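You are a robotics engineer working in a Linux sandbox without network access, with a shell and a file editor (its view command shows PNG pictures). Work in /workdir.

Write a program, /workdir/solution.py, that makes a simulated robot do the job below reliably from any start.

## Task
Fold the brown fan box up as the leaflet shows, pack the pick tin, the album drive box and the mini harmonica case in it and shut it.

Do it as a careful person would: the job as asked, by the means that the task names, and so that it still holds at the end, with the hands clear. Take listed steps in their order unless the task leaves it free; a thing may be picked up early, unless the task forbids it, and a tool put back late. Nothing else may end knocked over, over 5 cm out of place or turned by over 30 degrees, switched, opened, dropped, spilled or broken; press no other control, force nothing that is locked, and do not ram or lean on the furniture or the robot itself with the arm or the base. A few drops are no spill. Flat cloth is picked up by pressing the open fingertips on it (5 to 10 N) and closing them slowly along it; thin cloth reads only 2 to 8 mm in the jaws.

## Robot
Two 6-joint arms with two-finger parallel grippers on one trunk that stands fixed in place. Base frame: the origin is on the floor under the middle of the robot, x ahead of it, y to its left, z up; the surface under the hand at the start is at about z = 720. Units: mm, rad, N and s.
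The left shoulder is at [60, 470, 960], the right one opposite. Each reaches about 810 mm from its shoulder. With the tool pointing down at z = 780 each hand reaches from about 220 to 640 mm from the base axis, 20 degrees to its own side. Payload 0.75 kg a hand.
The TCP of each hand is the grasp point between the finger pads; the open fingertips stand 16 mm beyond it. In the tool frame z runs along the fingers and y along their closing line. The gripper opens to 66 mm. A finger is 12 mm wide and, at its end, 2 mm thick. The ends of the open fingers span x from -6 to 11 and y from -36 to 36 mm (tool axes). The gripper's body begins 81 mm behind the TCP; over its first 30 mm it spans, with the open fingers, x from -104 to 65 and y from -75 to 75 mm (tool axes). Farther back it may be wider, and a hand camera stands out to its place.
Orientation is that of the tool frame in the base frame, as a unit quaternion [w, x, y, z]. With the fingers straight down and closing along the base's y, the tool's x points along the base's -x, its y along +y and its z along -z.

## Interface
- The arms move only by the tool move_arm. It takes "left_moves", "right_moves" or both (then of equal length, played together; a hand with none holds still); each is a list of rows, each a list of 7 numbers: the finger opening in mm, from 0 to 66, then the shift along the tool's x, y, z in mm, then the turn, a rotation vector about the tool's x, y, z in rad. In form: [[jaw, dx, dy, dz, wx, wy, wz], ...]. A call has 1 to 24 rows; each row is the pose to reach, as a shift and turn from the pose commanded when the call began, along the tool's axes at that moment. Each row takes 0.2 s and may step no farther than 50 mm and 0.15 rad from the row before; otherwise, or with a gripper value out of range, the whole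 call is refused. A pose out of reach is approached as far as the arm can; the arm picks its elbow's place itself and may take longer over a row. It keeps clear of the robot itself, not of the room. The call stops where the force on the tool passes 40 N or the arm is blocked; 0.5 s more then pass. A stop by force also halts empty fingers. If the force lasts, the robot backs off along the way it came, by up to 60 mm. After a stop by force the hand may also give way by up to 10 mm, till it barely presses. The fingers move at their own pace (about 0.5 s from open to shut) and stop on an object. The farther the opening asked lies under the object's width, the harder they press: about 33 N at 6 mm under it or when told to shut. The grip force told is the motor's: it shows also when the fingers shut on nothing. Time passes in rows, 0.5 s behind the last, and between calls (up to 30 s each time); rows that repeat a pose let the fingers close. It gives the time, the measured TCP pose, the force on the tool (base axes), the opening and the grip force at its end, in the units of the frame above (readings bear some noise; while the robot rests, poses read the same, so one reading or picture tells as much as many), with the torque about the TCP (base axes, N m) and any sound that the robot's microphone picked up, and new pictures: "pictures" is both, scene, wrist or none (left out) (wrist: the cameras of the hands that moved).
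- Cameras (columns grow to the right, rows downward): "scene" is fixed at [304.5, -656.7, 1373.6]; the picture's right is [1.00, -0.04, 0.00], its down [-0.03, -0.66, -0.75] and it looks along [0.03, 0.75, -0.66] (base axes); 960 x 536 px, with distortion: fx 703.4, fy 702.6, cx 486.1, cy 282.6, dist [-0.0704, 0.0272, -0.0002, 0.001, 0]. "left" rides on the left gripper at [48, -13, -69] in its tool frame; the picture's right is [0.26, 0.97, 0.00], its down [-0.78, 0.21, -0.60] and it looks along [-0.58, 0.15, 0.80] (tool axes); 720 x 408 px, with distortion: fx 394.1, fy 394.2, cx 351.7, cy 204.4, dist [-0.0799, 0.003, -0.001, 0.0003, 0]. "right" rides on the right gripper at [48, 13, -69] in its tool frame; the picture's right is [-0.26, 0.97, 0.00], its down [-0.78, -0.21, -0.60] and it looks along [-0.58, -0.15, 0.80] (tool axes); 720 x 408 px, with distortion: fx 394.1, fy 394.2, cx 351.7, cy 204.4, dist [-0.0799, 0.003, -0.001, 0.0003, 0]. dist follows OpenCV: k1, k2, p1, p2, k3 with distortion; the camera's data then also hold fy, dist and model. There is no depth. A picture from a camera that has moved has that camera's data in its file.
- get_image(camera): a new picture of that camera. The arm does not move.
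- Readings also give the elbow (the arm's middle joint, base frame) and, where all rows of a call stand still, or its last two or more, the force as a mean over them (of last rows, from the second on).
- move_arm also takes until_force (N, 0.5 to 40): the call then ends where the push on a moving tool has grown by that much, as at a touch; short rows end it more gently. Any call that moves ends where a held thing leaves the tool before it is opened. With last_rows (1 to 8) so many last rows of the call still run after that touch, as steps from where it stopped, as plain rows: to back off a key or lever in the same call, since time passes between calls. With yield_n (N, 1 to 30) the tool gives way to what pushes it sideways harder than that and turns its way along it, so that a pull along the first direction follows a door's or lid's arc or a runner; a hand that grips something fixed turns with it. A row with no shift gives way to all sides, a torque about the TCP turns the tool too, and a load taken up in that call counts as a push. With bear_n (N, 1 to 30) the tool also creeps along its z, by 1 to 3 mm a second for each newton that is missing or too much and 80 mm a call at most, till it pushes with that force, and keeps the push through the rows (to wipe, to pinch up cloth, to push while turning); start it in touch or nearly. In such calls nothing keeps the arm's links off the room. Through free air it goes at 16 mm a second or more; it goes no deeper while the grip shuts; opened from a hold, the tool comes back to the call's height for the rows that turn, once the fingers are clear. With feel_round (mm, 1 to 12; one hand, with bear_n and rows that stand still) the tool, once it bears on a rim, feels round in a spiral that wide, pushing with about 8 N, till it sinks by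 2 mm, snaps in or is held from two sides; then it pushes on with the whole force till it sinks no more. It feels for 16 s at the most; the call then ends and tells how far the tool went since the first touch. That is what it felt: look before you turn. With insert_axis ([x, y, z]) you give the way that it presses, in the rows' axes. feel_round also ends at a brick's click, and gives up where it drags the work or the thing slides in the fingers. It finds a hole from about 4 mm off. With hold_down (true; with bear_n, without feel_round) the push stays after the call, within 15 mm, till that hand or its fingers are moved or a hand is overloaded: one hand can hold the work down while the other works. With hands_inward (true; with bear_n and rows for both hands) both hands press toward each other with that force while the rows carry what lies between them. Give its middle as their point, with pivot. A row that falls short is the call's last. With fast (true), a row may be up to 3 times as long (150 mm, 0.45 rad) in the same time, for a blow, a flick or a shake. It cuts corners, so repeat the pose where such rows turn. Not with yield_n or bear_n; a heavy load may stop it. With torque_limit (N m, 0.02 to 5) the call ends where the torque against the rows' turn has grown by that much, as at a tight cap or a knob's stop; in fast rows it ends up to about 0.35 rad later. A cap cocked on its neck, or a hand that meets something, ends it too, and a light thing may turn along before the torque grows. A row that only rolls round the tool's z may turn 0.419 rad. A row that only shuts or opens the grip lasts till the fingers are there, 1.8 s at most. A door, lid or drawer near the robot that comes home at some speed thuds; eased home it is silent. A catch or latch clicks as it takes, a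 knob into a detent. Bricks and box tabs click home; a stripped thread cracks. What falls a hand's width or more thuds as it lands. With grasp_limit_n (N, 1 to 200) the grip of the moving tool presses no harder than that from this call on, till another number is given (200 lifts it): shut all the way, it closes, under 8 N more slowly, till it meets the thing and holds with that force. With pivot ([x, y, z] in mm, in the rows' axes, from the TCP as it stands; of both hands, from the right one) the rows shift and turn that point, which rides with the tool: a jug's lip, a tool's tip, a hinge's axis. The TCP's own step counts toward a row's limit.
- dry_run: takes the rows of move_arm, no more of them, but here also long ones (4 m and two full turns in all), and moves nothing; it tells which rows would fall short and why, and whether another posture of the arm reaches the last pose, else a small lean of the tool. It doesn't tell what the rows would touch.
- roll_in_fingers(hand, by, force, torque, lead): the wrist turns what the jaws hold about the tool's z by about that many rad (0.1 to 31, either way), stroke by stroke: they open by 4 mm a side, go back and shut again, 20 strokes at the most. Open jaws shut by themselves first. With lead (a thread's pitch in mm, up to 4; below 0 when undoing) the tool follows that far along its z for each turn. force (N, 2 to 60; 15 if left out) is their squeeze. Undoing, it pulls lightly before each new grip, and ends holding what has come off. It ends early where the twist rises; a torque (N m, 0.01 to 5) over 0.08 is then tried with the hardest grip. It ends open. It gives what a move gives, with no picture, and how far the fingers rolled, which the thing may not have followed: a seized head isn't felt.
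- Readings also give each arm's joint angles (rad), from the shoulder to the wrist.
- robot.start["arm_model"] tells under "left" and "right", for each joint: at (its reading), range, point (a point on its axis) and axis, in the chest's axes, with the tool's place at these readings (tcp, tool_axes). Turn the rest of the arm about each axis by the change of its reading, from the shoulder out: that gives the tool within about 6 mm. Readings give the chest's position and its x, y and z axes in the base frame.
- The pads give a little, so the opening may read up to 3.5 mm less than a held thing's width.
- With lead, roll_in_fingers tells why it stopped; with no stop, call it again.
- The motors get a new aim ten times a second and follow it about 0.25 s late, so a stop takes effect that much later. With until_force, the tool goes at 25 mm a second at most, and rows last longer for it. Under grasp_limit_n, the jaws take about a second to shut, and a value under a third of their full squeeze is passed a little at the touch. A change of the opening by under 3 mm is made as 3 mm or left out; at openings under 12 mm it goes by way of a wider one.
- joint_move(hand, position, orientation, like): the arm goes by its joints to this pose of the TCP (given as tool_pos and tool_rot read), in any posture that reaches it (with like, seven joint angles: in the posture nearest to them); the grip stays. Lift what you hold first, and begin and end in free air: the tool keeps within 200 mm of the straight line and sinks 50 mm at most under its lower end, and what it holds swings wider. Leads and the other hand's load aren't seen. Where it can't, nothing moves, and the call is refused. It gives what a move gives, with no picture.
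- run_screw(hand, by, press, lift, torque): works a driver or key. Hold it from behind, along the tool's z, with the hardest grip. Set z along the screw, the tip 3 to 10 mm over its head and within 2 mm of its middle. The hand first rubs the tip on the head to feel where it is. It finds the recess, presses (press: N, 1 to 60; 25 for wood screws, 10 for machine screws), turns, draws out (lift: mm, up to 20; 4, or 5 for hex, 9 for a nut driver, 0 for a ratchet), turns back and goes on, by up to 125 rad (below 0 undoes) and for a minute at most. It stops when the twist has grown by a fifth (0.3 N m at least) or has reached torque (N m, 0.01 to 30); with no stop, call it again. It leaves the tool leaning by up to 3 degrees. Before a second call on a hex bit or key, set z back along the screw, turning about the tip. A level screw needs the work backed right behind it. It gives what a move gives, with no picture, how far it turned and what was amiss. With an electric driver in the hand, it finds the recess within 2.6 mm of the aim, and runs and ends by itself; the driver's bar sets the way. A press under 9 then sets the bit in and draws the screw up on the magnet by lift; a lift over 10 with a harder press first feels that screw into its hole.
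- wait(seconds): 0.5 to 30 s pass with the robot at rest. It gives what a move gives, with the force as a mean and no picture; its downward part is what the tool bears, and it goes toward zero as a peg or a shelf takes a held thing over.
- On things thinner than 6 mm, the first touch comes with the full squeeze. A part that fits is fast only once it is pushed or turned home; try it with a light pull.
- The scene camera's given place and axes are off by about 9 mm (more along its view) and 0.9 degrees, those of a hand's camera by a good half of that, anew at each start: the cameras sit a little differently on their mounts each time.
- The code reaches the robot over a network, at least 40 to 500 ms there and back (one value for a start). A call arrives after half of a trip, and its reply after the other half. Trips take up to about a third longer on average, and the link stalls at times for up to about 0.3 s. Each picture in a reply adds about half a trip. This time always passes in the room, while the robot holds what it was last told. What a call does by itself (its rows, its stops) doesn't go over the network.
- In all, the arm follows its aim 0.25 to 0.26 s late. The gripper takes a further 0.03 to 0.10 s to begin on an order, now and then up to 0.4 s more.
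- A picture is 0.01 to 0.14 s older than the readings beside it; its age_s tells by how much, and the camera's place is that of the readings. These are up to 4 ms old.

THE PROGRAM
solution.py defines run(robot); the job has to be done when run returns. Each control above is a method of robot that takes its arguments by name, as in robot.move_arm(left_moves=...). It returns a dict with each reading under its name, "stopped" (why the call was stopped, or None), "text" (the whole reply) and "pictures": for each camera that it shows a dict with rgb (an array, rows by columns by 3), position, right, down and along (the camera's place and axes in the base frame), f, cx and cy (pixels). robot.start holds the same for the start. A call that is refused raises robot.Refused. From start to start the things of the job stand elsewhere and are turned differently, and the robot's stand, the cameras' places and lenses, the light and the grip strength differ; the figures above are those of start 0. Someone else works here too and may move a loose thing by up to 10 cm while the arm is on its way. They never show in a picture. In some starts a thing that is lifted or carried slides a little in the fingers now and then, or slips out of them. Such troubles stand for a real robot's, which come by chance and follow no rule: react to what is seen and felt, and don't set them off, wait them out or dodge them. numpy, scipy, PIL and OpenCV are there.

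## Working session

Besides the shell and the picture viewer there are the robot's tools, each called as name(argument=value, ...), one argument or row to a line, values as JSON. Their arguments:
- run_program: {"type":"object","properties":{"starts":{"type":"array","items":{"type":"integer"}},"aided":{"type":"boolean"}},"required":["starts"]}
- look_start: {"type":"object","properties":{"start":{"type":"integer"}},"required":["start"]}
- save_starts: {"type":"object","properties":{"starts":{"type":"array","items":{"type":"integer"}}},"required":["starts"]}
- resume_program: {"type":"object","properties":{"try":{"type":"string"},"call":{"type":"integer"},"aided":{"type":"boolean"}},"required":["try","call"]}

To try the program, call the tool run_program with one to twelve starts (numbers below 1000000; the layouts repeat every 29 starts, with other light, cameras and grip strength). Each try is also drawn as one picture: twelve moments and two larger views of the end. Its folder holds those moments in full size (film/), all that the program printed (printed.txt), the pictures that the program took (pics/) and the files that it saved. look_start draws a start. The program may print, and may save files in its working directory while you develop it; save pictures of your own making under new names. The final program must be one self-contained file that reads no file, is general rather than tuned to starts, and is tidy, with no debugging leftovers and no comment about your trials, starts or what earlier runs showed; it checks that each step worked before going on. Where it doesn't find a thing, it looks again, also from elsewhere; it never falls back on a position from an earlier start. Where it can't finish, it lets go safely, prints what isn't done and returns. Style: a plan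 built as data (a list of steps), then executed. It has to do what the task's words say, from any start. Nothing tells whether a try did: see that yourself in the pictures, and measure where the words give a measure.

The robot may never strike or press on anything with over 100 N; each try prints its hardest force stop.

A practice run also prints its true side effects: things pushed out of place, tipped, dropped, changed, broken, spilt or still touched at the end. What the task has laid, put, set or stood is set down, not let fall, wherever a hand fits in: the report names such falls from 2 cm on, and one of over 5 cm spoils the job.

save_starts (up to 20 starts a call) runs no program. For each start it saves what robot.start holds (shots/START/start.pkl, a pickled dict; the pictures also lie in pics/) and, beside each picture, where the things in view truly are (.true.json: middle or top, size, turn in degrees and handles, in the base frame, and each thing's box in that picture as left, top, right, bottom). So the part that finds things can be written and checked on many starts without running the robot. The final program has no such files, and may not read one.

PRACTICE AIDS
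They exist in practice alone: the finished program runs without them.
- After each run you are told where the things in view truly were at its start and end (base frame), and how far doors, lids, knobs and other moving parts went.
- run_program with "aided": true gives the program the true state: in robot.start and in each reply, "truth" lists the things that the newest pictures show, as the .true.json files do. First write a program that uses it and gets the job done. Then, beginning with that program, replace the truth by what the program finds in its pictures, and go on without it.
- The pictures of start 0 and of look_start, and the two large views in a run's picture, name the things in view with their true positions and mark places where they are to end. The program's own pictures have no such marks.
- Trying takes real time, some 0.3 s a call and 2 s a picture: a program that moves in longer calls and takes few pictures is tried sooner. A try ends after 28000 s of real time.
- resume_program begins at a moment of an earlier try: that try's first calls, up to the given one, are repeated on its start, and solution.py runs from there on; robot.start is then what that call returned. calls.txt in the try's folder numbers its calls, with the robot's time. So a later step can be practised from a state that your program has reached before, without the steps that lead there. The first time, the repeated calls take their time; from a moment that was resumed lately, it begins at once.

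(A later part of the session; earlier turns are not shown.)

```bash
cd /workdir && sed -n 420,781p src/e_job.py; cat src/z_plan.py
```

```text
    def lift_sideways(self, hand, crease, hinge, width, spring, press, least_lean):
        s, e = np.sign(hinge[0]), -INWARD[hand]

        def axes(lean):
            return tool((2 + s * (7 - TOE_IN * np.tan(np.radians(lean))), lean * e), vec(s * sind(TOE_IN), -e, 0))

        lean = self.slant(hand, hinge + EX * s * (width - 21), axes, least_lean)
        self.lift_edge(hand, crease, hinge, EX * s, width, axes(lean), spring, press)

    def fold_side(self, mark):
        s = int(mark + "1")
        hand = "left" if self.flat_y > 0 else "right"
        e = -INWARD[hand]
        self.bring(self.near_x(hand, self.flat_y, 110) if s < 0 else None, self.flat_y)
        self.ready(hand, (0, -35 * e), (0, 70 * e))
        self.lift_sideways(hand, "side" + mark, vec(86.5 * s, 12 * e, 0), 48, 3.3, 12, 22)
        for end in ("front", "back"):
            self.known.expect(f"{end} ear{mark}", -40, 20)
        self.check(hand, (0, 70 * e), "side" + mark, 93, 86)

    def fold_ear(self, end, mark):
        """Sweep an ear round with the outer finger, whose touching face is kept upright."""
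        hand = "left" if end == "back" else "right"
        s, e, crease, upto = int(mark + "1"), -INWARD[hand], f"{end} ear{mark}", 150

        def at(x, y, z, jaw, lean=3, push=(0, 0), pace=10):
            R = tool((lean * s, slant * e), -EY * e)
            across = R[:, 1] * np.sign(R[0, 1] * s)
            return self.way(vec(x * s, y * e, z) - across * jaw / 2, R, jaw, (push[0] * s, push[1] * e, 0), pace)

        def swept(angle, radius=38.0, bend=1.0):
            ahead = -vec(cosd(angle), sind(angle))
            x, y = vec(88, 66) + radius * vec(-sind(angle), cosd(angle)) + (0, 5 * sind(angle))
            return at(x, y, 11, np.interp(angle, (60, 105), (44, 24)), np.interp(angle, (60, 105, 150), (3, -13, -17)), ahead * bend * 1.2)

        self.bring(self.near_x(hand, self.flat_y + 72 * e, 97) if s < 0 else WORK_X if end == "front" else None, self.flat_y)
        self.ready(hand, (0, -35 if end == "back" else 20), (0, 70 * e))
        slant = max(self.slant(hand, vec(x * s, y * e, z), lambda lean: tool((tilt * s, lean * e), -EY * e), 20)
                    for x, y, z, tilt in ((98, 72, 11, 3), (76, 44, 11, 3), (56, 34, 7, -17)))
        ways = [at(128, 72, 62, 60, pace=25), at(128, 72, 11, 60, pace=12), at(118, 92, 11, 56, push=(-0.8, 0.5)), at(104, 102, 11, 50, push=(-1, 0))]
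        if self.known.angle(crease) > 20:
            ways = [at(116, 100, 62, 20, pace=25), at(116, 100, 11, 20, pace=12)]
        self.fly(hand, ways[0].tip)
        self.work(hand, ways + [swept(angle) for angle in range(0, 61, 15)])
        self.work(hand, [swept(angle) for angle in range(75, upto + 1, 15)] + [swept(upto)] * 12)
        self.work(hand, [swept(angle, bend=0) for angle in range(upto - 20, 50, -20)])
        if end == "front":
            self.work(hand, [at(55, 92, 62, 44, pace=20), at(104, 44, 62, 56, pace=25), at(104, 44, 35, 56, pace=15),
                             at(86.5, 44, 35, 56, push=(-1.5, 0), pace=6), at(86.5, 44, 35, 56, push=(-1.5, 0))])
            self.work(hand, [at(100, 44, 35, 56)])
        self.rise(hand)
        self.known.expect("side" + mark, self.known.angle("side" + mark), 10)
        self.check(hand, (50 * s, 75 * e), crease, 85, 65)

    def across_front(self, y, z, lean, jaw, finger, push=(0, 0), pace=10.0, down=0.0):
        """A waypoint for the right hand closing across the front wall; (y, z) is the place of the outer
        (finger -1) or the inner (1) fingertip."""
        middle = vec(0, y, z) - finger * jaw / 2 * vec(0, cosd(lean), sind(lean))
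        return self.way(middle, tool((0, -lean), -EX), jaw, (0, *push), pace, down)

    def lip_front(self):
        """Bend the inner wall up off the table, by the outer finger's pad against its edge."""
        def at(y, z, push=(0, 0), pace=5.0, down=0.0):
            return self.across_front(y + off, z, 8, 66, -1, push, pace, down)

        def arc(angle):
            spoke, ahead = vec(-cosd(angle), sind(angle)), vec(sind(angle), cosd(angle))
            return at(*(vec(-122, 0) + 48 * spoke), ahead * min(4, angle / 9) - spoke * 9, 8)

        off = 0.0
        self.bring(WORK_X, self.flat_y)
        self.ready("right", (0, 20), (0, -70))
        self.fly("right", at(-175, 0).tip)
        off = -self.meet_edge("right", at(-170, 0).tip, -EY, 9, 1.5)
        self.work("right", [at(-170, 0, (9, 0), down=1)] * 2 + [arc(a) for a in (2.5, 5, 8, 11, 14, 18, 23, 28, 28)])
        for angle in range(33, 64, 5):
            self.work("right", [arc(angle)] * 2)
            _, y, z = self.local("right") - 33 * vec(0, cosd(8), sind(8)) - (0, off - 122, 0)
            if np.arctan2(z, -y) > np.radians(41):
                break
        self.work("right", [at(-157, 33), at(-180, 32, pace=15)])
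        if np.hypot(y, z) < 35:
            raise Failed("the finger slipped off the edge")
        self.known.expect("top", 1, 2)
        self.known.expect("inner", 12, 5)

    def raise_front(self):
        """Push the inner wall up, lift the front wall by the fold at its end, then get under it and stand it up."""
        def at(y, z, push=(0, 0), pace=10.0):
            return self.across_front(y, z, 28, 66, -1, push, pace)

        def arc(angle, radius, bend, squeeze=0.0):
            spoke, ahead = vec(-cosd(angle), sind(angle)), vec(sind(angle), cosd(angle))
            return at(*(vec(-69, 0) + radius * spoke), ahead * bend - spoke * squeeze, 8)

        self.ready("right", (0, 20), (0, -70))
        self.known.expect("front", self.known.angle("front"), 25)
        if self.local("right")[2] > 60:
            self.fly("right", at(-184, 40).tip)
        self.work("right", [at(-184, 40, pace=25), at(-182, 14, pace=25), at(-178, 2), arc(2, 92, 1), arc(8, 88, 1.3), arc(16, 83, 1.5), arc(23, 77, 2)])
        self.work("right", [at(-135, 18, (1, 0)), at(-128, 6, (2, 0)), at(-124, 2, (4, 0)), at(-124, 2, (6, 0))]
                  + [arc(a, 55, min(4, a / 4), 6) for a in (5, 9, 14, 20, 27, 34, 41, 48, 48, 48)])
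        self.work("right", [arc(46, 56, 0), arc(25, 62, 0), at(-130, 4), at(-118, 4, (1, 0))]
                  + [arc(a, r, 3.5) for a, r in ((14, 45), (25, 42), (40, 41), (55, 41), (70, 41), (84, 41))])
        self.work("right", [arc(84, 41, 3.5)] * 5 + [at(-85, 45, pace=15), at(-125, 60, pace=15), at(-150, 100, pace=25)])
        self.known.expect("top", 4, 3)
        self.known.expect("inner", 16, 5)
        self.check("right", (0, -90), "front", 45, 33, **FROM_ASIDE)

    def roll_front(self):
        def inner(y, z, lean, jaw, push=(0, 0), pace=8.0):
            return self.across_front(y, z, lean, jaw, 1, push, pace)

        def over(angle):
            spoke, ahead = vec(sind(angle), cosd(angle)), vec(cosd(angle), -sind(angle))
            return inner(*(vec(-69, 49.1) + 17 * spoke - 1.1 * ahead), 28 - angle / 11, 45, min(3 + angle / 15, 8) * ahead)

        def outer(z, lean, jaw, push, pace=5.0):
            return self.across_front(-70 + (48 - z) * min(0, sind(lean)), z, lean, jaw, -1, push, pace)

        self.bring(WORK_X, self.roll_y)
        self.ready("right", (0, 20), (0, -70))
        self.fly("right", inner(-150, 110, 28, 45).tip)
        self.work("right", [inner(-150, 110, 28, 45, pace=25), inner(-150, 55, 28, 45, pace=20), inner(-125, 56, 28, 45, (1, 0), 12),
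                            inner(-98, 64, 28, 45, (2, 0)), inner(-75, 66, 28, 45, (3, 0))])
        self.work("right", [over(a) for a in range(0, 106, 15)] + [over(105)], kneading=True)
        self.work("right", [outer(27, 10, 41, (3, -6)), outer(21, 3, 36, (2, -9))], kneading=True)
        self.work("right", [outer(14, -3, 35, (2, -12)), outer(4, -3, 35, (2, -18))] + [outer(4, -3, 35, (2, -18))] * 2, kneading=True)
        self.work("right", [outer(8, -3, 35, (2, 0))] * 2, kneading=True)
        self.work("right", [outer(8, -3, 20, (2, 0))] * 3, kneading=True)
        self.work("right", [self.across_front(-65, 7, -3, 0, 0)] * 4, kneading=True)
        self.work("right", [self.across_front(-65, 6, -3, 0, 0, (-6, -3))], kneading=True)
        self.work("right", [inner(-61, 4, -3, jaw, (-7, -6)) for jaw in (12, 16, 20, 20, 20, 20)], kneading=True)
        self.work("right", [self.across_front(-65, 4, 0, 24, 0), self.across_front(-65, 30, 3, 30, 0),
                            self.across_front(-65, 66, 8, 30, 0, pace=20)])
        self.arms["right"].find_command(self.reply)
        self.known.expect("top", 82, 3)
        self.known.expect("inner", 98, 3)
        self.check("right", (0, -30), "front", 90, 80)
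        self.known.lock({"front": 89.5, "top": 84, "inner": 95, "front ear+": 90, "front ear-": 90, "side+": 90, "side-": 90})

    def press_down(self, x, y, force):
        """Press on the box at the height of its rim with the ends of the shut fingers."""
        R = tool((0, -2), EY)
        self.fly("right", self.way((x, y, 0), R).tip)
        self.move(right=[self.way((x, y, 72), R), self.way((x, y, 51), R, pace=5)]
                  + [self.way((x, y, 50), R, push=-EZ * force * u) for u in (0.3, 0.7, 1, 1, 1, 0)])

    def lock_front(self):
        """Unless the tabs have clicked into the floor, press on the front wall's top till they do."""
        for x in (0, 35, -35):
            if self.clicks < 2:
                self.press_down(x, -64, 15)
                self.look("right", (0, -30))

    def pinch_front(self, z):
        self.park("left")
        self.fly("right", self.across_front(-65, z, 2, 36, 0).tip)
        self.move(right=[self.across_front(-65, height, 2, 32, 0, pace=15) for height in (62, 62, z)])
        self.move(right=[self.across_front(-65, z, 2, 0, 0)] * 3)

    def let_go_front(self, z):
        self.move(right=[self.across_front(-65, z, 2, 30, 0)] * 3)
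        self.rise("right")

    def carry(self, x, y):
        """Slide the box by its front wall."""
        self.pinch_front(27)
        self.known.x[:3] = x, y, 0
        self.move(right=[self.across_front(-65, 28, 2, 0, 0)] + [self.across_front(-65, 27, 2, 0, 0)] * 2)
        self.let_go_front(27)

    def crease_wing(self, mark):
        s = int(mark + "1")
        self.bring(self.near_x("left", self.lid_y + 184, 98), self.lid_y, True)
        self.ready("left", (-15, 138), (0, 260), -EX)
        self.lift_sideways("left", "wing" + mark, vec(82 * s, 184, 0), 40.5, 3.5, 10, 30)
        self.check("left", (-30 * s, 270), "wing" + mark, 100, 86)

    def crease_flap(self):
        self.ready("left", (-15, 138), (0, 260), -EX)
        self.lift_edge("left", "flap", vec(0, 245.4, 0), EY, 39.6, tool((0, 12), -EX), 4.3)
        self.check("left", (0, 270), "flap", 45, 33)

    def behind_lid(self, point, lean, push=(0, 0), pace=12.0):
        """A waypoint (y, z) for the shut left fingers, the hand leaning back from the lid."""
        return self.way((0, *point), tool((0, lean), -EY), 0, (0, *push), pace)

    def on_lid(self, back, lid, along, lean, push=0.0, pace=12.0):
        """The same for a place on the lid's outside, with the two creases at these angles."""
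        spoke, normal = vec(cosd(back + lid), sind(back + lid)), vec(-sind(back + lid), cosd(back + lid))
        hinge = vec(69 + 48 * cosd(back), 1.2 + 48 * sind(back))
        return self.behind_lid(hinge + spoke * along - normal * (1.2 + 5 * abs(normal @ (cosd(lean), -sind(lean)))),
                               lean, normal * push, pace)

    def under_lid(self, corner, slope, push=0.0, pace=12.0):
        """The same with the lid's far edge at corner and the lid at that slope, resting on the fingers."""
        along = vec(cosd(max(slope, 63)), sind(max(slope, 63)))
        normal = vec(-along[1], along[0])
        return self.behind_lid(corner - along * 30 - normal * 6, 40, vec(-sind(slope), cosd(slope)) * push, pace)

    def raise_back(self):
        def pinch(tilt):
            way = self.across_front(-65, 14, 2, 0, 0, pace=15)
            B = self.known.box()
            way.tip = B @ about(vec(0, -70, 0), EX, tilt) @ inverse(B) @ way.tip
            return way

        def lifted(back, lid, push=1.3):
            corner = vec(69, 1) + 48 * vec(cosd(back), sind(back)) + 128.4 * vec(cosd(back + lid), sind(back + lid))
            return self.under_lid(corner, back + lid, push)

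        self.bring(None, self.lid_y, True)
        self.pinch_front(14)
        self.move(right=[pinch(tilt) for tilt in range(4, 21, 4)])
        self.fly("left", self.under_lid(vec(266, 180), 20).tip)
        self.move(left=[self.under_lid(vec(236, 104), 20, pace=20), self.under_lid(vec(225, 100), 20, pace=6)])
        self.move(right=[pinch(tilt) for tilt in range(16, -1, -4)], left=[lifted(24, 12, 0.6)])
        self.move(left=[lifted(back, 14 + back / 20) for back in range(30, 91, 10)])
        self.move(left=[lifted(90, 30, 1.8)] * 25)
        self.move(left=[lifted(back, 8, 0) for back in (80, 65, 50, 35)] + [self.under_lid(vec(266, 180), 20, pace=20)])
        self.let_go_front(14)
        self.known.expect("lid", 10, 8)
        self.known.expect("flap", self.known.angle("flap"), 6)
        self.check("right", (0, 0), "back", 42, 25)

    # ---- packing

    def contents(self):
        """Look into the box. Gives the items that lie in it, with their corners in the box frame."""
        inside = {}
        for name, item in self.known.find_items(self.look("right", (0, -10))[0]).items():
            self.last_seen[name] = item
            corners = apply(inverse(self.known.box()) @ item.pose,
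                            [(a * item.length / 2, b * item.width / 2, 0) for a in (-1, 1) for b in (-1, 1)])
            if np.abs(corners[:, :2].mean(0)).max() < 69:
                inside[name] = corners
        return inside

    def grip(self, item):
        """The fingertips' pose for taking an item across its width, leaning sideways no more than need be."""
        for way_round in (1, -1):
            ahead, across = item.pose[:3, :2].T * way_round
            for side in sorted(range(-20, 21, 2), key=abs):
                tip = pose(tool(across[:2] * side - ahead[:2] * PACK_LEAN, ahead),
                           item.pose[:3, 3] + EZ * max(5, item.width / 2 * abs(sind(side)) + 1))
                if self.shelf_gap("right", tip, 4) > 1:
                    return tip
        raise Failed("the item lies out of reach")

    def hover(self, name):
        """Go over where an item was last seen, and follow it if it has moved. Gives it once it is between the fingers."""
        for _ in range(4):
            if name not in self.last_seen:
                break
            aimed = self.last_seen.pop(name)
            item = self.known.find_items(self.snap("right", raised(self.grip(aimed), 85))[0]).get(name)
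            if item:
                self.last_seen[name] = item
                if np.linalg.norm((item.pose - aimed.pose)[:3, 3]) < 12:
                    return item
        return None

    def seek(self, name):
        """Find an item, from as many places as it takes, and end over it."""
        spots = [(x, self.low + y, distance) for y, distance in ((-40, 240), (-110, 200), (40, 220)) for x in (380, 490, 290, 560)]
        for x, y, distance in spots:
            item = self.hover(name)
            if item:
                return item
            tip = self.viewpoint("right", vec(x, y, TABLE), distance, (0, 14))
            if tip is not None:
                self.last_seen.update(self.known.find_items(self.snap("right", tip)[0]))
        raise Failed(f"the {name} is not to be seen")

    def slot(self, item, others):
        """Where in the box the fingers have room to put an item: its x, and the height of what it will lie on."""
        xs = np.arange(ROW_END - item.width / 2, item.width / 2 - ROW_END - 5, -1)
        gaps = np.min([xs * 0 + 8] + [np.maximum(c[:, 0].min() - xs, xs - c[:, 0].max()) - item.width / 2 for c in others], 0)
        return (xs[gaps.argmax()], CARD) if gaps.max() > 2 else (0, CARD + 21)

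    def pack(self, name):
        def stowed(corners):
            return np.abs(corners[:, 0]).max() < 76 and corners[:, 1].min() > -54

        self.bring(WORK_X, self.pack_y, True)
        inside = self.contents()
        if name not in inside or not stowed(inside.pop(name)):
            item = self.seek(name)
            self.take(item, *self.slot(item, inside.values()))
            inside = self.contents()
            if name not in inside or not stowed(inside[name]):
                raise Failed(f"the {name} does not lie in the box as it should")

    def take(self, item, x, floor):
        """Lift an item over the front wall and set it down in the box."""
        tip, R = self.grip(item), tool((0, -PACK_LEAN), EY)
        depth, jaw = tip[2, 3] - item.pose[2, 3], min(item.width + 18, 66)

        def over(z, jaw=0, pace=25.0, y=4):
            return self.way((x, y, depth + z), R, jaw, pace=pace)

        self.move(right=[Way(raised(tip, 45), jaw), Way(raised(tip, 24), jaw), Way(tip, jaw, pace=8), Way(tip, jaw)])
        self.play({"right": self.steps("right", [Way(tip, 0)] * 7)}, grasp_limit_n=20)
        if not -6 < self.reply["right_width"] - item.width < 4:
            raise Failed("the fingers missed the item")
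        try:
            self.move(right=[Way(raised(tip, 8), pace=6), Way(raised(tip, 72)), over(74)])
            self.move(right=[over(floor + 26, pace=15)])
            x += np.clip(x - self.local("right")[0], -3, 3)
            self.move(right=[over(floor - 1, pace=6), over(floor - 1)])
        except Failed:
            if self.reply["right_width"] > item.width - 6:
                above = raised(self.goal("right"), TABLE + 90 - self.goal("right")[2, 3])
                self.move(right=[Way(above), Way(raised(tip, 72)), Way(raised(tip, 20)), Way(tip, pace=6)])
            raise
        self.move(right=[over(floor - 1, item.width + 5)] * 4)
        self.move(right=[over(30, item.width + 5, 10, 2), over(110, item.width + 5, y=-10)])

    # ---- shutting

    def before_flap(self, point, push=(0, 0), pace=8.0):
        return self.way((0, *point), tool((0, -40), -EX), 0, (0, *push), pace)

    def shut(self):
        self.bring(WORK_X, self.pack_y, True)
        self.fly("right", self.before_flap((-90, 36)).tip)
        self.move(right=[self.before_flap((-90, 38), pace=25), self.before_flap((-73, 38))])
        self.fly("left", self.behind_lid((250, 140), 50).tip)
        self.move(left=[self.on_lid(42, 3, 112, 55, 0, 25)] + [self.on_lid(a, 10, 115 - (a - 50) / 3, 55 - (a - 50) / 4, 1.3) for a in (55, 65, 75, 85)])
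        self.move(left=[self.on_lid(90, lid, 100 - (lid - 15), 45, 2) for lid in (15, 25, 35, 42)])
        self.move(left=[self.on_lid(90, lid, 73 + (lid - 42) / 3, 42, 2.5, 8) for lid in (48, 54, 60, 64, 64)])
        self.move(right=[self.before_flap(point, pace=15) for point in ((-100, 55), (-98, 82), (-86, 82))])
        self.move(right=[self.before_flap(point, (force, 0), 5)
                         for point, force in (((-81, 76), 1), ((-75, 70), 2), ((-66, 65), 3), ((-55, 62), 4), ((-55, 62), 4))])
        self.move(left=[self.on_lid(90, lid, 81, 42, 4, 4) for lid in (68, 72, 75, 77, 77)])
        self.move(right=[self.before_flap((-65, 64)), self.before_flap((-100, 82), pace=20), self.before_flap((-140, 120), pace=25)])
        self.move(left=[self.on_lid(90, lid, 81, 42, force, 4) for lid, force in ((81, 3), (85, 2), (85, 2), (85, 0))]
                  + [self.behind_lid((0, 120), 42, pace=25)])
        for crease, angle in (("back", 88), ("flap", 86), ("back ear+", 90), ("back ear-", 90)):
            self.known.expect(crease, angle, 2)
        self.check("right", (0, 0), "lid", 88, 76, **FROM_ASIDE)
        self.press_down(0, -58, 8)
        self.check("right", (0, 0), "lid", 92, 86, **FROM_ASIDE)

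    def withdraw(self):
        """Let go of what the fingers hold, and bring both hands clear."""
        for hand in reversed(HANDS):
            with contextlib.suppress(Failed):
                self.swing(hand, read_joints(self.reply, hand))
                if self.arms[hand].jaw < self.reply[hand + "_width"] - 3:
                    self.move(**{hand: [Way(self.goal(hand), min(self.reply[hand + "_width"] + 12, 66))] * 4})
                self.held.add(hand)
                self.rise(hand)
            self.swing(hand, PARK)

    def recover(self):
        """After a step went wrong: bring the hands clear and see where the box now is."""
        self.withdraw()
        if self.low is not None:
            self.known.loosen_box(15, 5)
            self.look("left" if self.known.x[1] > 60 else "right", (0, 0), 230)


PLAN = [
    ("find the flat box", Job.survey),
    ("slide it into the open", Job.free_blank),
    ("turn it square to the robot", Job.turn_blank),
    ("fold up the left side", Job.fold_side, "-"),
    ("fold up the right side", Job.fold_side, "+"),
    ("turn in the left back ear", Job.fold_ear, "back", "-"),
    ("turn in the right back ear", Job.fold_ear, "back", "+"),
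    ("turn in the left front ear", Job.fold_ear, "front", "-"),
    ("turn in the right front ear", Job.fold_ear, "front", "+"),
    ("bend the inner wall up off the table", Job.lip_front),
    ("raise the front wall", Job.raise_front),
    ("roll it over the ears", Job.roll_front),
    ("lock its tabs", Job.lock_front),
    ("fold the right wing", Job.crease_wing, "+"),
    ("fold the left wing", Job.crease_wing, "-"),
    ("fold the flap", Job.crease_flap),
    ("raise the back wall", Job.raise_back),
    *((f"pack the {name}", Job.pack, name) for name in ITEMS),
    ("shut the lid", Job.shut),
    ("bring the hands clear", Job.withdraw),
]
ATTEMPTS = 6


def attempt(job, what, step, *arguments):
    """Do a step, and again where it fails. Tells whether it is done."""
    for _ in range(ATTEMPTS):
        try:
            step(job, *arguments)
            return True
        except Failed as reason:
            print(f"Could not {what}: {reason}.")
        with contextlib.suppress(Failed):
            job.recover()
    return False


def run(robot):
    job = Job(robot)
    for index, step in enumerate(PLAN):
        if not attempt(job, *step):
            with contextlib.suppress(Failed):
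                job.withdraw()
            print("Not done: " + "; ".join(what for what, *_ in PLAN[index:]) + ".")
            return
    print("The box is folded, packed and shut.")
```

```bash
cd /workdir && cat src/d_move.py src/b_box.py; cat dev/k3.py dev/mk.py
```

```text
# ------------------------------------------------------------------ motion

STIFFNESS = vec(43, 265, 227, 78, 37, 10.4) * 1000      # N mm per rad
FRICTION = vec(0.002, 0.015, 0.007, 0.002, 0.002, 0.002)  # rad by which a moving joint trails


def sag(q):
    """How far gravity pulls each joint off its command."""
    upper, fore = np.sin(q[1] + 0.196), np.sin(q[1] + q[2])
    return vec(0, 0.015 * upper + 0.0105 * fore, 0.0088 * fore, 0, 0, 0)


def quaternion(R):
    x, y, z, w = Rotation.from_matrix(R).as_quat()
    return [float(w), float(x), float(y), float(z)]


class Way:
    """A waypoint: the fingertips' pose, the opening, the force that they are to exert, the least force
    with which they are to press on the table besides, and mm per row on the way."""

    def __init__(self, tip, jaw=None, push=(0, 0, 0), pace=25.0, press=0.0):
        self.tip, self.jaw, self.push, self.pace = tip, jaw, np.r_[push, press].astype(float), pace


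class Arm:
    """One arm's commanded state."""

    def __init__(self, name, reply):
        self.name, self.jaw, self.push = name, 66.0, np.zeros(4)
        self.restart(reply)

    def restart(self, reply):
        """The robot now aims at the pose that it reads."""
        self.command = self.command_after_stop(reply)
        self.push = np.zeros(4)
        self.q = self.loaded = read_joints(reply, self.name)
        self.drag = np.zeros(6)

    def command_after_stop(self, reply):
        """A stop makes the robot aim at the pose it had then; unless it leans on the table it has sagged since."""
        q = read_joints(reply, self.name)
        return chain(self.name, q - sag(q) * 0.6 * (self.push[3] < 5))[0]

    def find_command(self, reply):
        """Work out what the robot aims at from where the free arm has come to rest."""
        q = read_joints(reply, self.name)
        self.command = chain(self.name, q - sag(q) + FRICTION * self.drag)[0]

    def command_for(self, q, push):
        """The TCP command that brings the soft joints to q while they exert push."""
        T, axes, points = chain(self.name, q)
        loaded = q + np.cross(axes, apply(T, TIP) - points) @ (push[:3] - EZ * push[3]) / STIFFNESS
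        self.drag = np.clip(self.drag + (loaded - self.loaded) / 0.003, -1, 1)
        if push[3] > 0.5:
            self.drag[1:3] = 1, 0
        self.q, self.loaded, self.push = q, loaded, push
        return chain(self.name, loaded - sag(q) + FRICTION * self.drag)[0]


class Rig:
    """The robot, moved in true coordinates."""

    def __init__(self, robot):
        self.robot, self.reply = robot, robot.start
        self.known, self.clicks = Estimate(), 0
        self.arms = {hand: Arm(hand, robot.start) for hand in HANDS}

    def tip(self, hand):
        """Where the fingertips are."""
        return self.known.tip(hand, read_joints(self.reply, hand))

    def goal(self, hand):
        """Where the fingertips were told to be."""
        return self.known.tip(hand, self.arms[hand].q)

    def swing(self, hand, q):
        """Go by the joints, through free air."""
        arm = self.arms[hand]
        before = dict(vars(arm))
        arm.command = arm.command_for(q, np.zeros(4))
        try:
            self.reply = self.robot.joint_move(
                hand=hand, position=arm.command[:3, 3].tolist(), orientation=quaternion(arm.command[:3, :3]),
                like=np.insert(q, 2, 0).tolist())
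        except self.robot.Refused as refusal:
            vars(arm).update(before)
            raise Failed(f"the {hand} arm would not go: {refusal}") from None
        if self.reply["stopped"]:
            for each in self.arms.values():
                each.restart(self.reply)
            raise Failed(f"the {hand} arm was stopped: {self.reply['stopped']}")

    def steps(self, hand, ways):
        """Rows (joints, opening, push) along straight lines through the waypoints."""
        arm = self.arms[hand]
        at, q, jaw, push, rows = self.goal(hand), arm.q, arm.jaw, arm.push, []
        for way in ways:
            angle = np.linalg.norm(turn_of(at[:3, :3].T @ way.tip[:3, :3]))
            length = np.linalg.norm(way.tip[:3, 3] - at[:3, 3])
            count = int(max(length / way.pace, angle / min(0.13, way.pace * 0.015), 0.5) + 0.999)
            end_jaw = jaw if way.jaw is None else way.jaw
            for u in np.arange(1, count + 1) / count:
                q = self.known.joints(hand, between(at, way.tip, u))
                if q is None:
                    raise Failed(f"the {hand} hand cannot reach {np.round(way.tip[:3, 3])}")
                rows.append((q, jaw + (end_jaw - jaw) * u, push + (way.push - push) * u))
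            at, jaw, push = way.tip, end_jaw, way.push
        return rows

    def play(self, rows, pictures="none", kneading=False, **options):
        """Play rows (joints, opening, push) of one hand or both. While kneading, card may leave the grip."""
        count = max(len(r) for r in rows.values())
        queue = [{hand: (self.arms[hand].command_for(mine[i][0], mine[i][2]), mine[i][1]) if i < len(mine) else None
                  for hand, mine in rows.items()} for i in range(count)]
        while queue:
            queue = self.subdivided(queue)
            moves = {}
            for hand in rows:
                arm, back = self.arms[hand], inverse(self.arms[hand].command)
                part = [row[hand] for row in queue[:24]]
                moves[hand + "_moves"] = [[float(jaw), *(back @ T)[:3, 3].tolist(), *turn_of((back @ T)[:3, :3]).tolist()]
                                          for T, jaw in part]
                arm.command, arm.jaw = part[-1]
            try:
                self.reply = self.robot.move_arm(pictures=pictures if len(queue) <= 24 else "none", **moves, **options)
            except self.robot.Refused as refusal:
                raise Failed(f"the arm would not go: {refusal}") from None
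            self.clicks += str(self.reply.get("heard")).count("click")
            trouble = self.reply["stopped"] or ("out of reach" if "out of reach" in self.reply["text"] else None)
            done = 24
            if trouble and kneading and "left the tool" in trouble:
                done = int(re.search(r"row (\d+)", trouble).group(1))
                queue += queue[-1:] * (done == len(queue))
                for hand, arm in self.arms.items():
                    arm.command = arm.command_after_stop(self.reply)
                    if hand not in rows:
                        arm.restart(self.reply)
            elif trouble:
                for arm in self.arms.values():
                    arm.restart(self.reply)
                raise Failed(f"the arm was stopped: {trouble}")
            queue = queue[done:]

    def subdivided(self, queue):
        """The rows of commands with more between them where a step would be too long."""
        last, out = {hand: (self.arms[hand].command, self.arms[hand].jaw) for hand in queue[0]}, []
        for row in queue:
            row = {hand: entry or last[hand] for hand, entry in row.items()}
            steps = [inverse(last[hand][0]) @ T for hand, (T, _) in row.items()]
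            parts = 1 + int(max(max(np.linalg.norm(d[:3, 3]) / 48, np.linalg.norm(turn_of(d[:3, :3])) / 0.145) for d in steps))
            out += [{hand: (between(last[hand][0], T, (k + 1) / parts), jaw) for hand, (T, jaw) in row.items()}
                    for k in range(parts)]
            last = row
        return out

    def move(self, pictures="none", **ways):
        self.play({hand: self.steps(hand, mine) for hand, mine in ways.items()}, pictures)


# ----------------------------------------------------------------- the box
# Box frame: origin on the table under the middle of the floor, x to the box's right,
# y toward the lid, z up. Panels are given as they lie in the flat blank.

CARD = 2.2
FLUTES = {"side": 9.65, "front ear": 7.6, "back ear": 7.6}      # mm from dash to dash on the cut edge
BLANK_MIDDLE = vec(0, 56, 0)


def mirrored(half):
    return half + [(-x, y) for x, y in half[::-1]]


def panel_table():
    """name: (parent, point on the crease, the crease's axis, outline)."""
    table = {
        "floor": (None, None, None, mirrored([(86.5, -69), (86.5, 69)])),
        "front": ("floor", (0, -69), -EX, mirrored([(87.2, -117), (87.2, -69)])),
        "top": ("front", (0, -117), -EX, mirrored([(83.4, -124), (83.4, -117)])),
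        "inner": ("top", (0, -124), -EX, mirrored(
            [(29.5, -168.5), (31, -171.3), (63, -171.3), (64.3, -168.5), (81.2, -168.5), (83.4, -124)])),
        "back": ("floor", (0, 69), EX, mirrored([(86, 69), (86, 117)])),
        "lid": ("back", (0, 117), EX, mirrored([(82, 117), (82, 122.3), (83, 239.1), (83, 245.4)])),
        "flap": ("lid", (0, 245.4), EX, mirrored([(77.4, 245.4), (66, 285)])),
    }
    pairs = {
        "side": ("floor", (86.5, 0), -EY, [(86.5, -65.7), (134.5, -65.7), (134.5, 65.7), (86.5, 65.7)]),
        "front ear": ("side", (0, -65.7), -EX,
                      [(89.4, -124.3), (123.1, -124.3), (133, -104.3), (133, -65.7), (89.4, -65.7)]),
        "back ear": ("side", (0, 65.7), EX, [(89.4, 65.7), (133, 65.7), (133, 100.5), (123, 120), (89.4, 120)]),
        "wing": ("lid", (82, 0), -EY, [(82, 122.3), (90, 124.3), (98, 129.7), (106, 138.6), (114, 150.6),
                                       (122.5, 166.3), (122.5, 223.1), (83, 239.1)]),
    }
    for s, mark in ((1, "+"), (-1, "-")):
        for name, (parent, (x, y), axis, outline) in pairs.items():
            table[name + mark] = (parent + mark if parent in pairs else parent, (s * x, y),
                                  axis * (1, s, 1), [(s * x, y) for x, y in outline[::s]])
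    return table


PANELS = panel_table()
CREASES = [name for name in PANELS if name != "floor"]


def panel_poses(angles):
    """Where each panel is in the box frame, for the creases' angles in degrees."""
    poses = {"floor": np.eye(4)}
    for name, angle in zip(CREASES, angles):
        parent, point, axis, _ = PANELS[name]
        poses[name] = poses[parent] @ about(vec(*point, CARD / 2), axis, angle)
    return np.array(list(poses.values()))


def placed(poses, panels, points):
    """Points of the flat blank, each moved with its panel."""
    return np.einsum("nij,nj->ni", poses[panels, :3, :3], points) + poses[panels, :3, 3]


def edge_samples(step=3.0):
    """Points along the panels' outlines: panel, place and outward normal."""
    out = []
    for index, (*_, outline) in enumerate(PANELS.values()):
        corners = np.array(outline, float)
        for a, b in zip(corners, np.roll(corners, -1, 0)):
            length = np.linalg.norm(b - a)
            d, count = (b - a) / length, int((length - 3) / step)
            out += [(index, *(a + d * u), 0, d[1], -d[0], 0) for u in 1.5 + (length - 3) * (np.arange(count) + 0.5) / max(count, 1)]
    out = np.array(out)
    return out[:, 0].astype(int), out[:, 1:4], out[:, 4:]


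def face_samples(step=19.0):
    """Points spread over the panels: panel and place."""
    grid = [(x, y) for x in np.arange(-6.5, 7) * step for y in np.arange(-162, 285, step)]
    out = np.array([(index, x, y, CARD) for index, (*_, outline) in enumerate(PANELS.values()) for x, y in grid
                    if cv2.pointPolygonTest(np.array(outline, np.float32), (x, y), False) > 0])
    return out[:, 0].astype(int), out[:, 1:]


def fluted_edge(crease):
    """Points along a panel's outermost edge, where the flutes show as dark dashes; in three lines side by side."""
    corners = np.array(PANELS[crease][3])
    (x, first), (_, last) = corners[np.abs(corners[:, 0]) == np.abs(corners[:, 0]).max()]
    return np.array([[(x, y, z) for y in np.arange(min(first, last), max(first, last))] for z in (0.4, 1.6, 2.8)])


def inland(points):
    """How far inside the flat blank's outline these points lie; below zero outside it."""
    mask = np.zeros((800, 800), np.uint8)
    for *_, outline in PANELS.values():
        cv2.fillPoly(mask, [np.round(outline).astype(np.int32) + 400], 1)
    for x in (-64, 30):
        mask[334:340, x + 400:x + 435] = 0
    columns, rows = np.moveaxis(np.clip(np.round(points[..., :2]).astype(int) + 400, 0, 799), -1, 0)
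    return (cv2.distanceTransform(mask, cv2.DIST_L2, 5) - cv2.distanceTransform(1 - mask, cv2.DIST_L2, 5))[rows, columns]


EDGE_PANEL, EDGE_POINT, EDGE_NORMAL = edge_samples()
FACE_PANEL, FACE_POINT = face_samples()
SLABS = [np.array([(x, y, z) for x, y in outline for z in (0, CARD)]) for *_, outline in PANELS.values()]



SH=dict(zip([p[0] for p in PLAN],'survey free place s- s+ be- be+ fe- fe+ lip front roll lock w+ w- flap back tin album harm shut clear'.split()))
def mk(p):
    def f(g):
        for k in range(4):
            try:
                p[1](g,*p[2:])
                if p[1] is Job.free_blank: print('room',g.low,g.high,g.ahead)
                return
            except Failed as e:
                print('!! FAILED',SH[p[0]],g.robot.n,e)
                try: g.recover()
                except Failed as e: print('!! recover failed',e)
        raise SystemExit
    return SH[p[0]],f
def run(robot): dev(robot,[mk(p) for p in PLAN[:UPTO and list(SH.values()).index(UPTO)+1]])
#!/usr/bin/env python3
# mk.py experiment.py [calNN.pkl | RUN step [as_step]]
import os,sys,glob,pickle,zlib,base64,py_compile
a=sys.argv[1:]; st={}
if len(a)==2: st={'cal':pickle.load(open('/workdir/dev/'+a[1],'rb'))}
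elif len(a)>2:
    d=glob.glob(f'/workdir/runs/{a[1]}*')[0]; st=pickle.loads(pickle.load(open(d+'/states.pkl','rb'))[a[2]])
    if len(a)>3: st['step']=a[3]
    print('resume',d.split('/')[-1],'call',st['n'])
s=''.join(open(f).read() for f in sorted(glob.glob('/workdir/src/[a-z]_*.py')))+open('/workdir/dev/dbg.py').read()
s+="UPTO=%r; VERBOSE=%r\n"%(os.environ.get('UPTO'),bool(os.environ.get('V')))
s+="STATE='%s'\n"%base64.b64encode(zlib.compress(pickle.dumps(st))).decode()+open('/workdir/dev/'+a[0]).read()
open('/workdir/solution.py','w').write(s); py_compile.compile('/workdir/solution.py',doraise=True)
```

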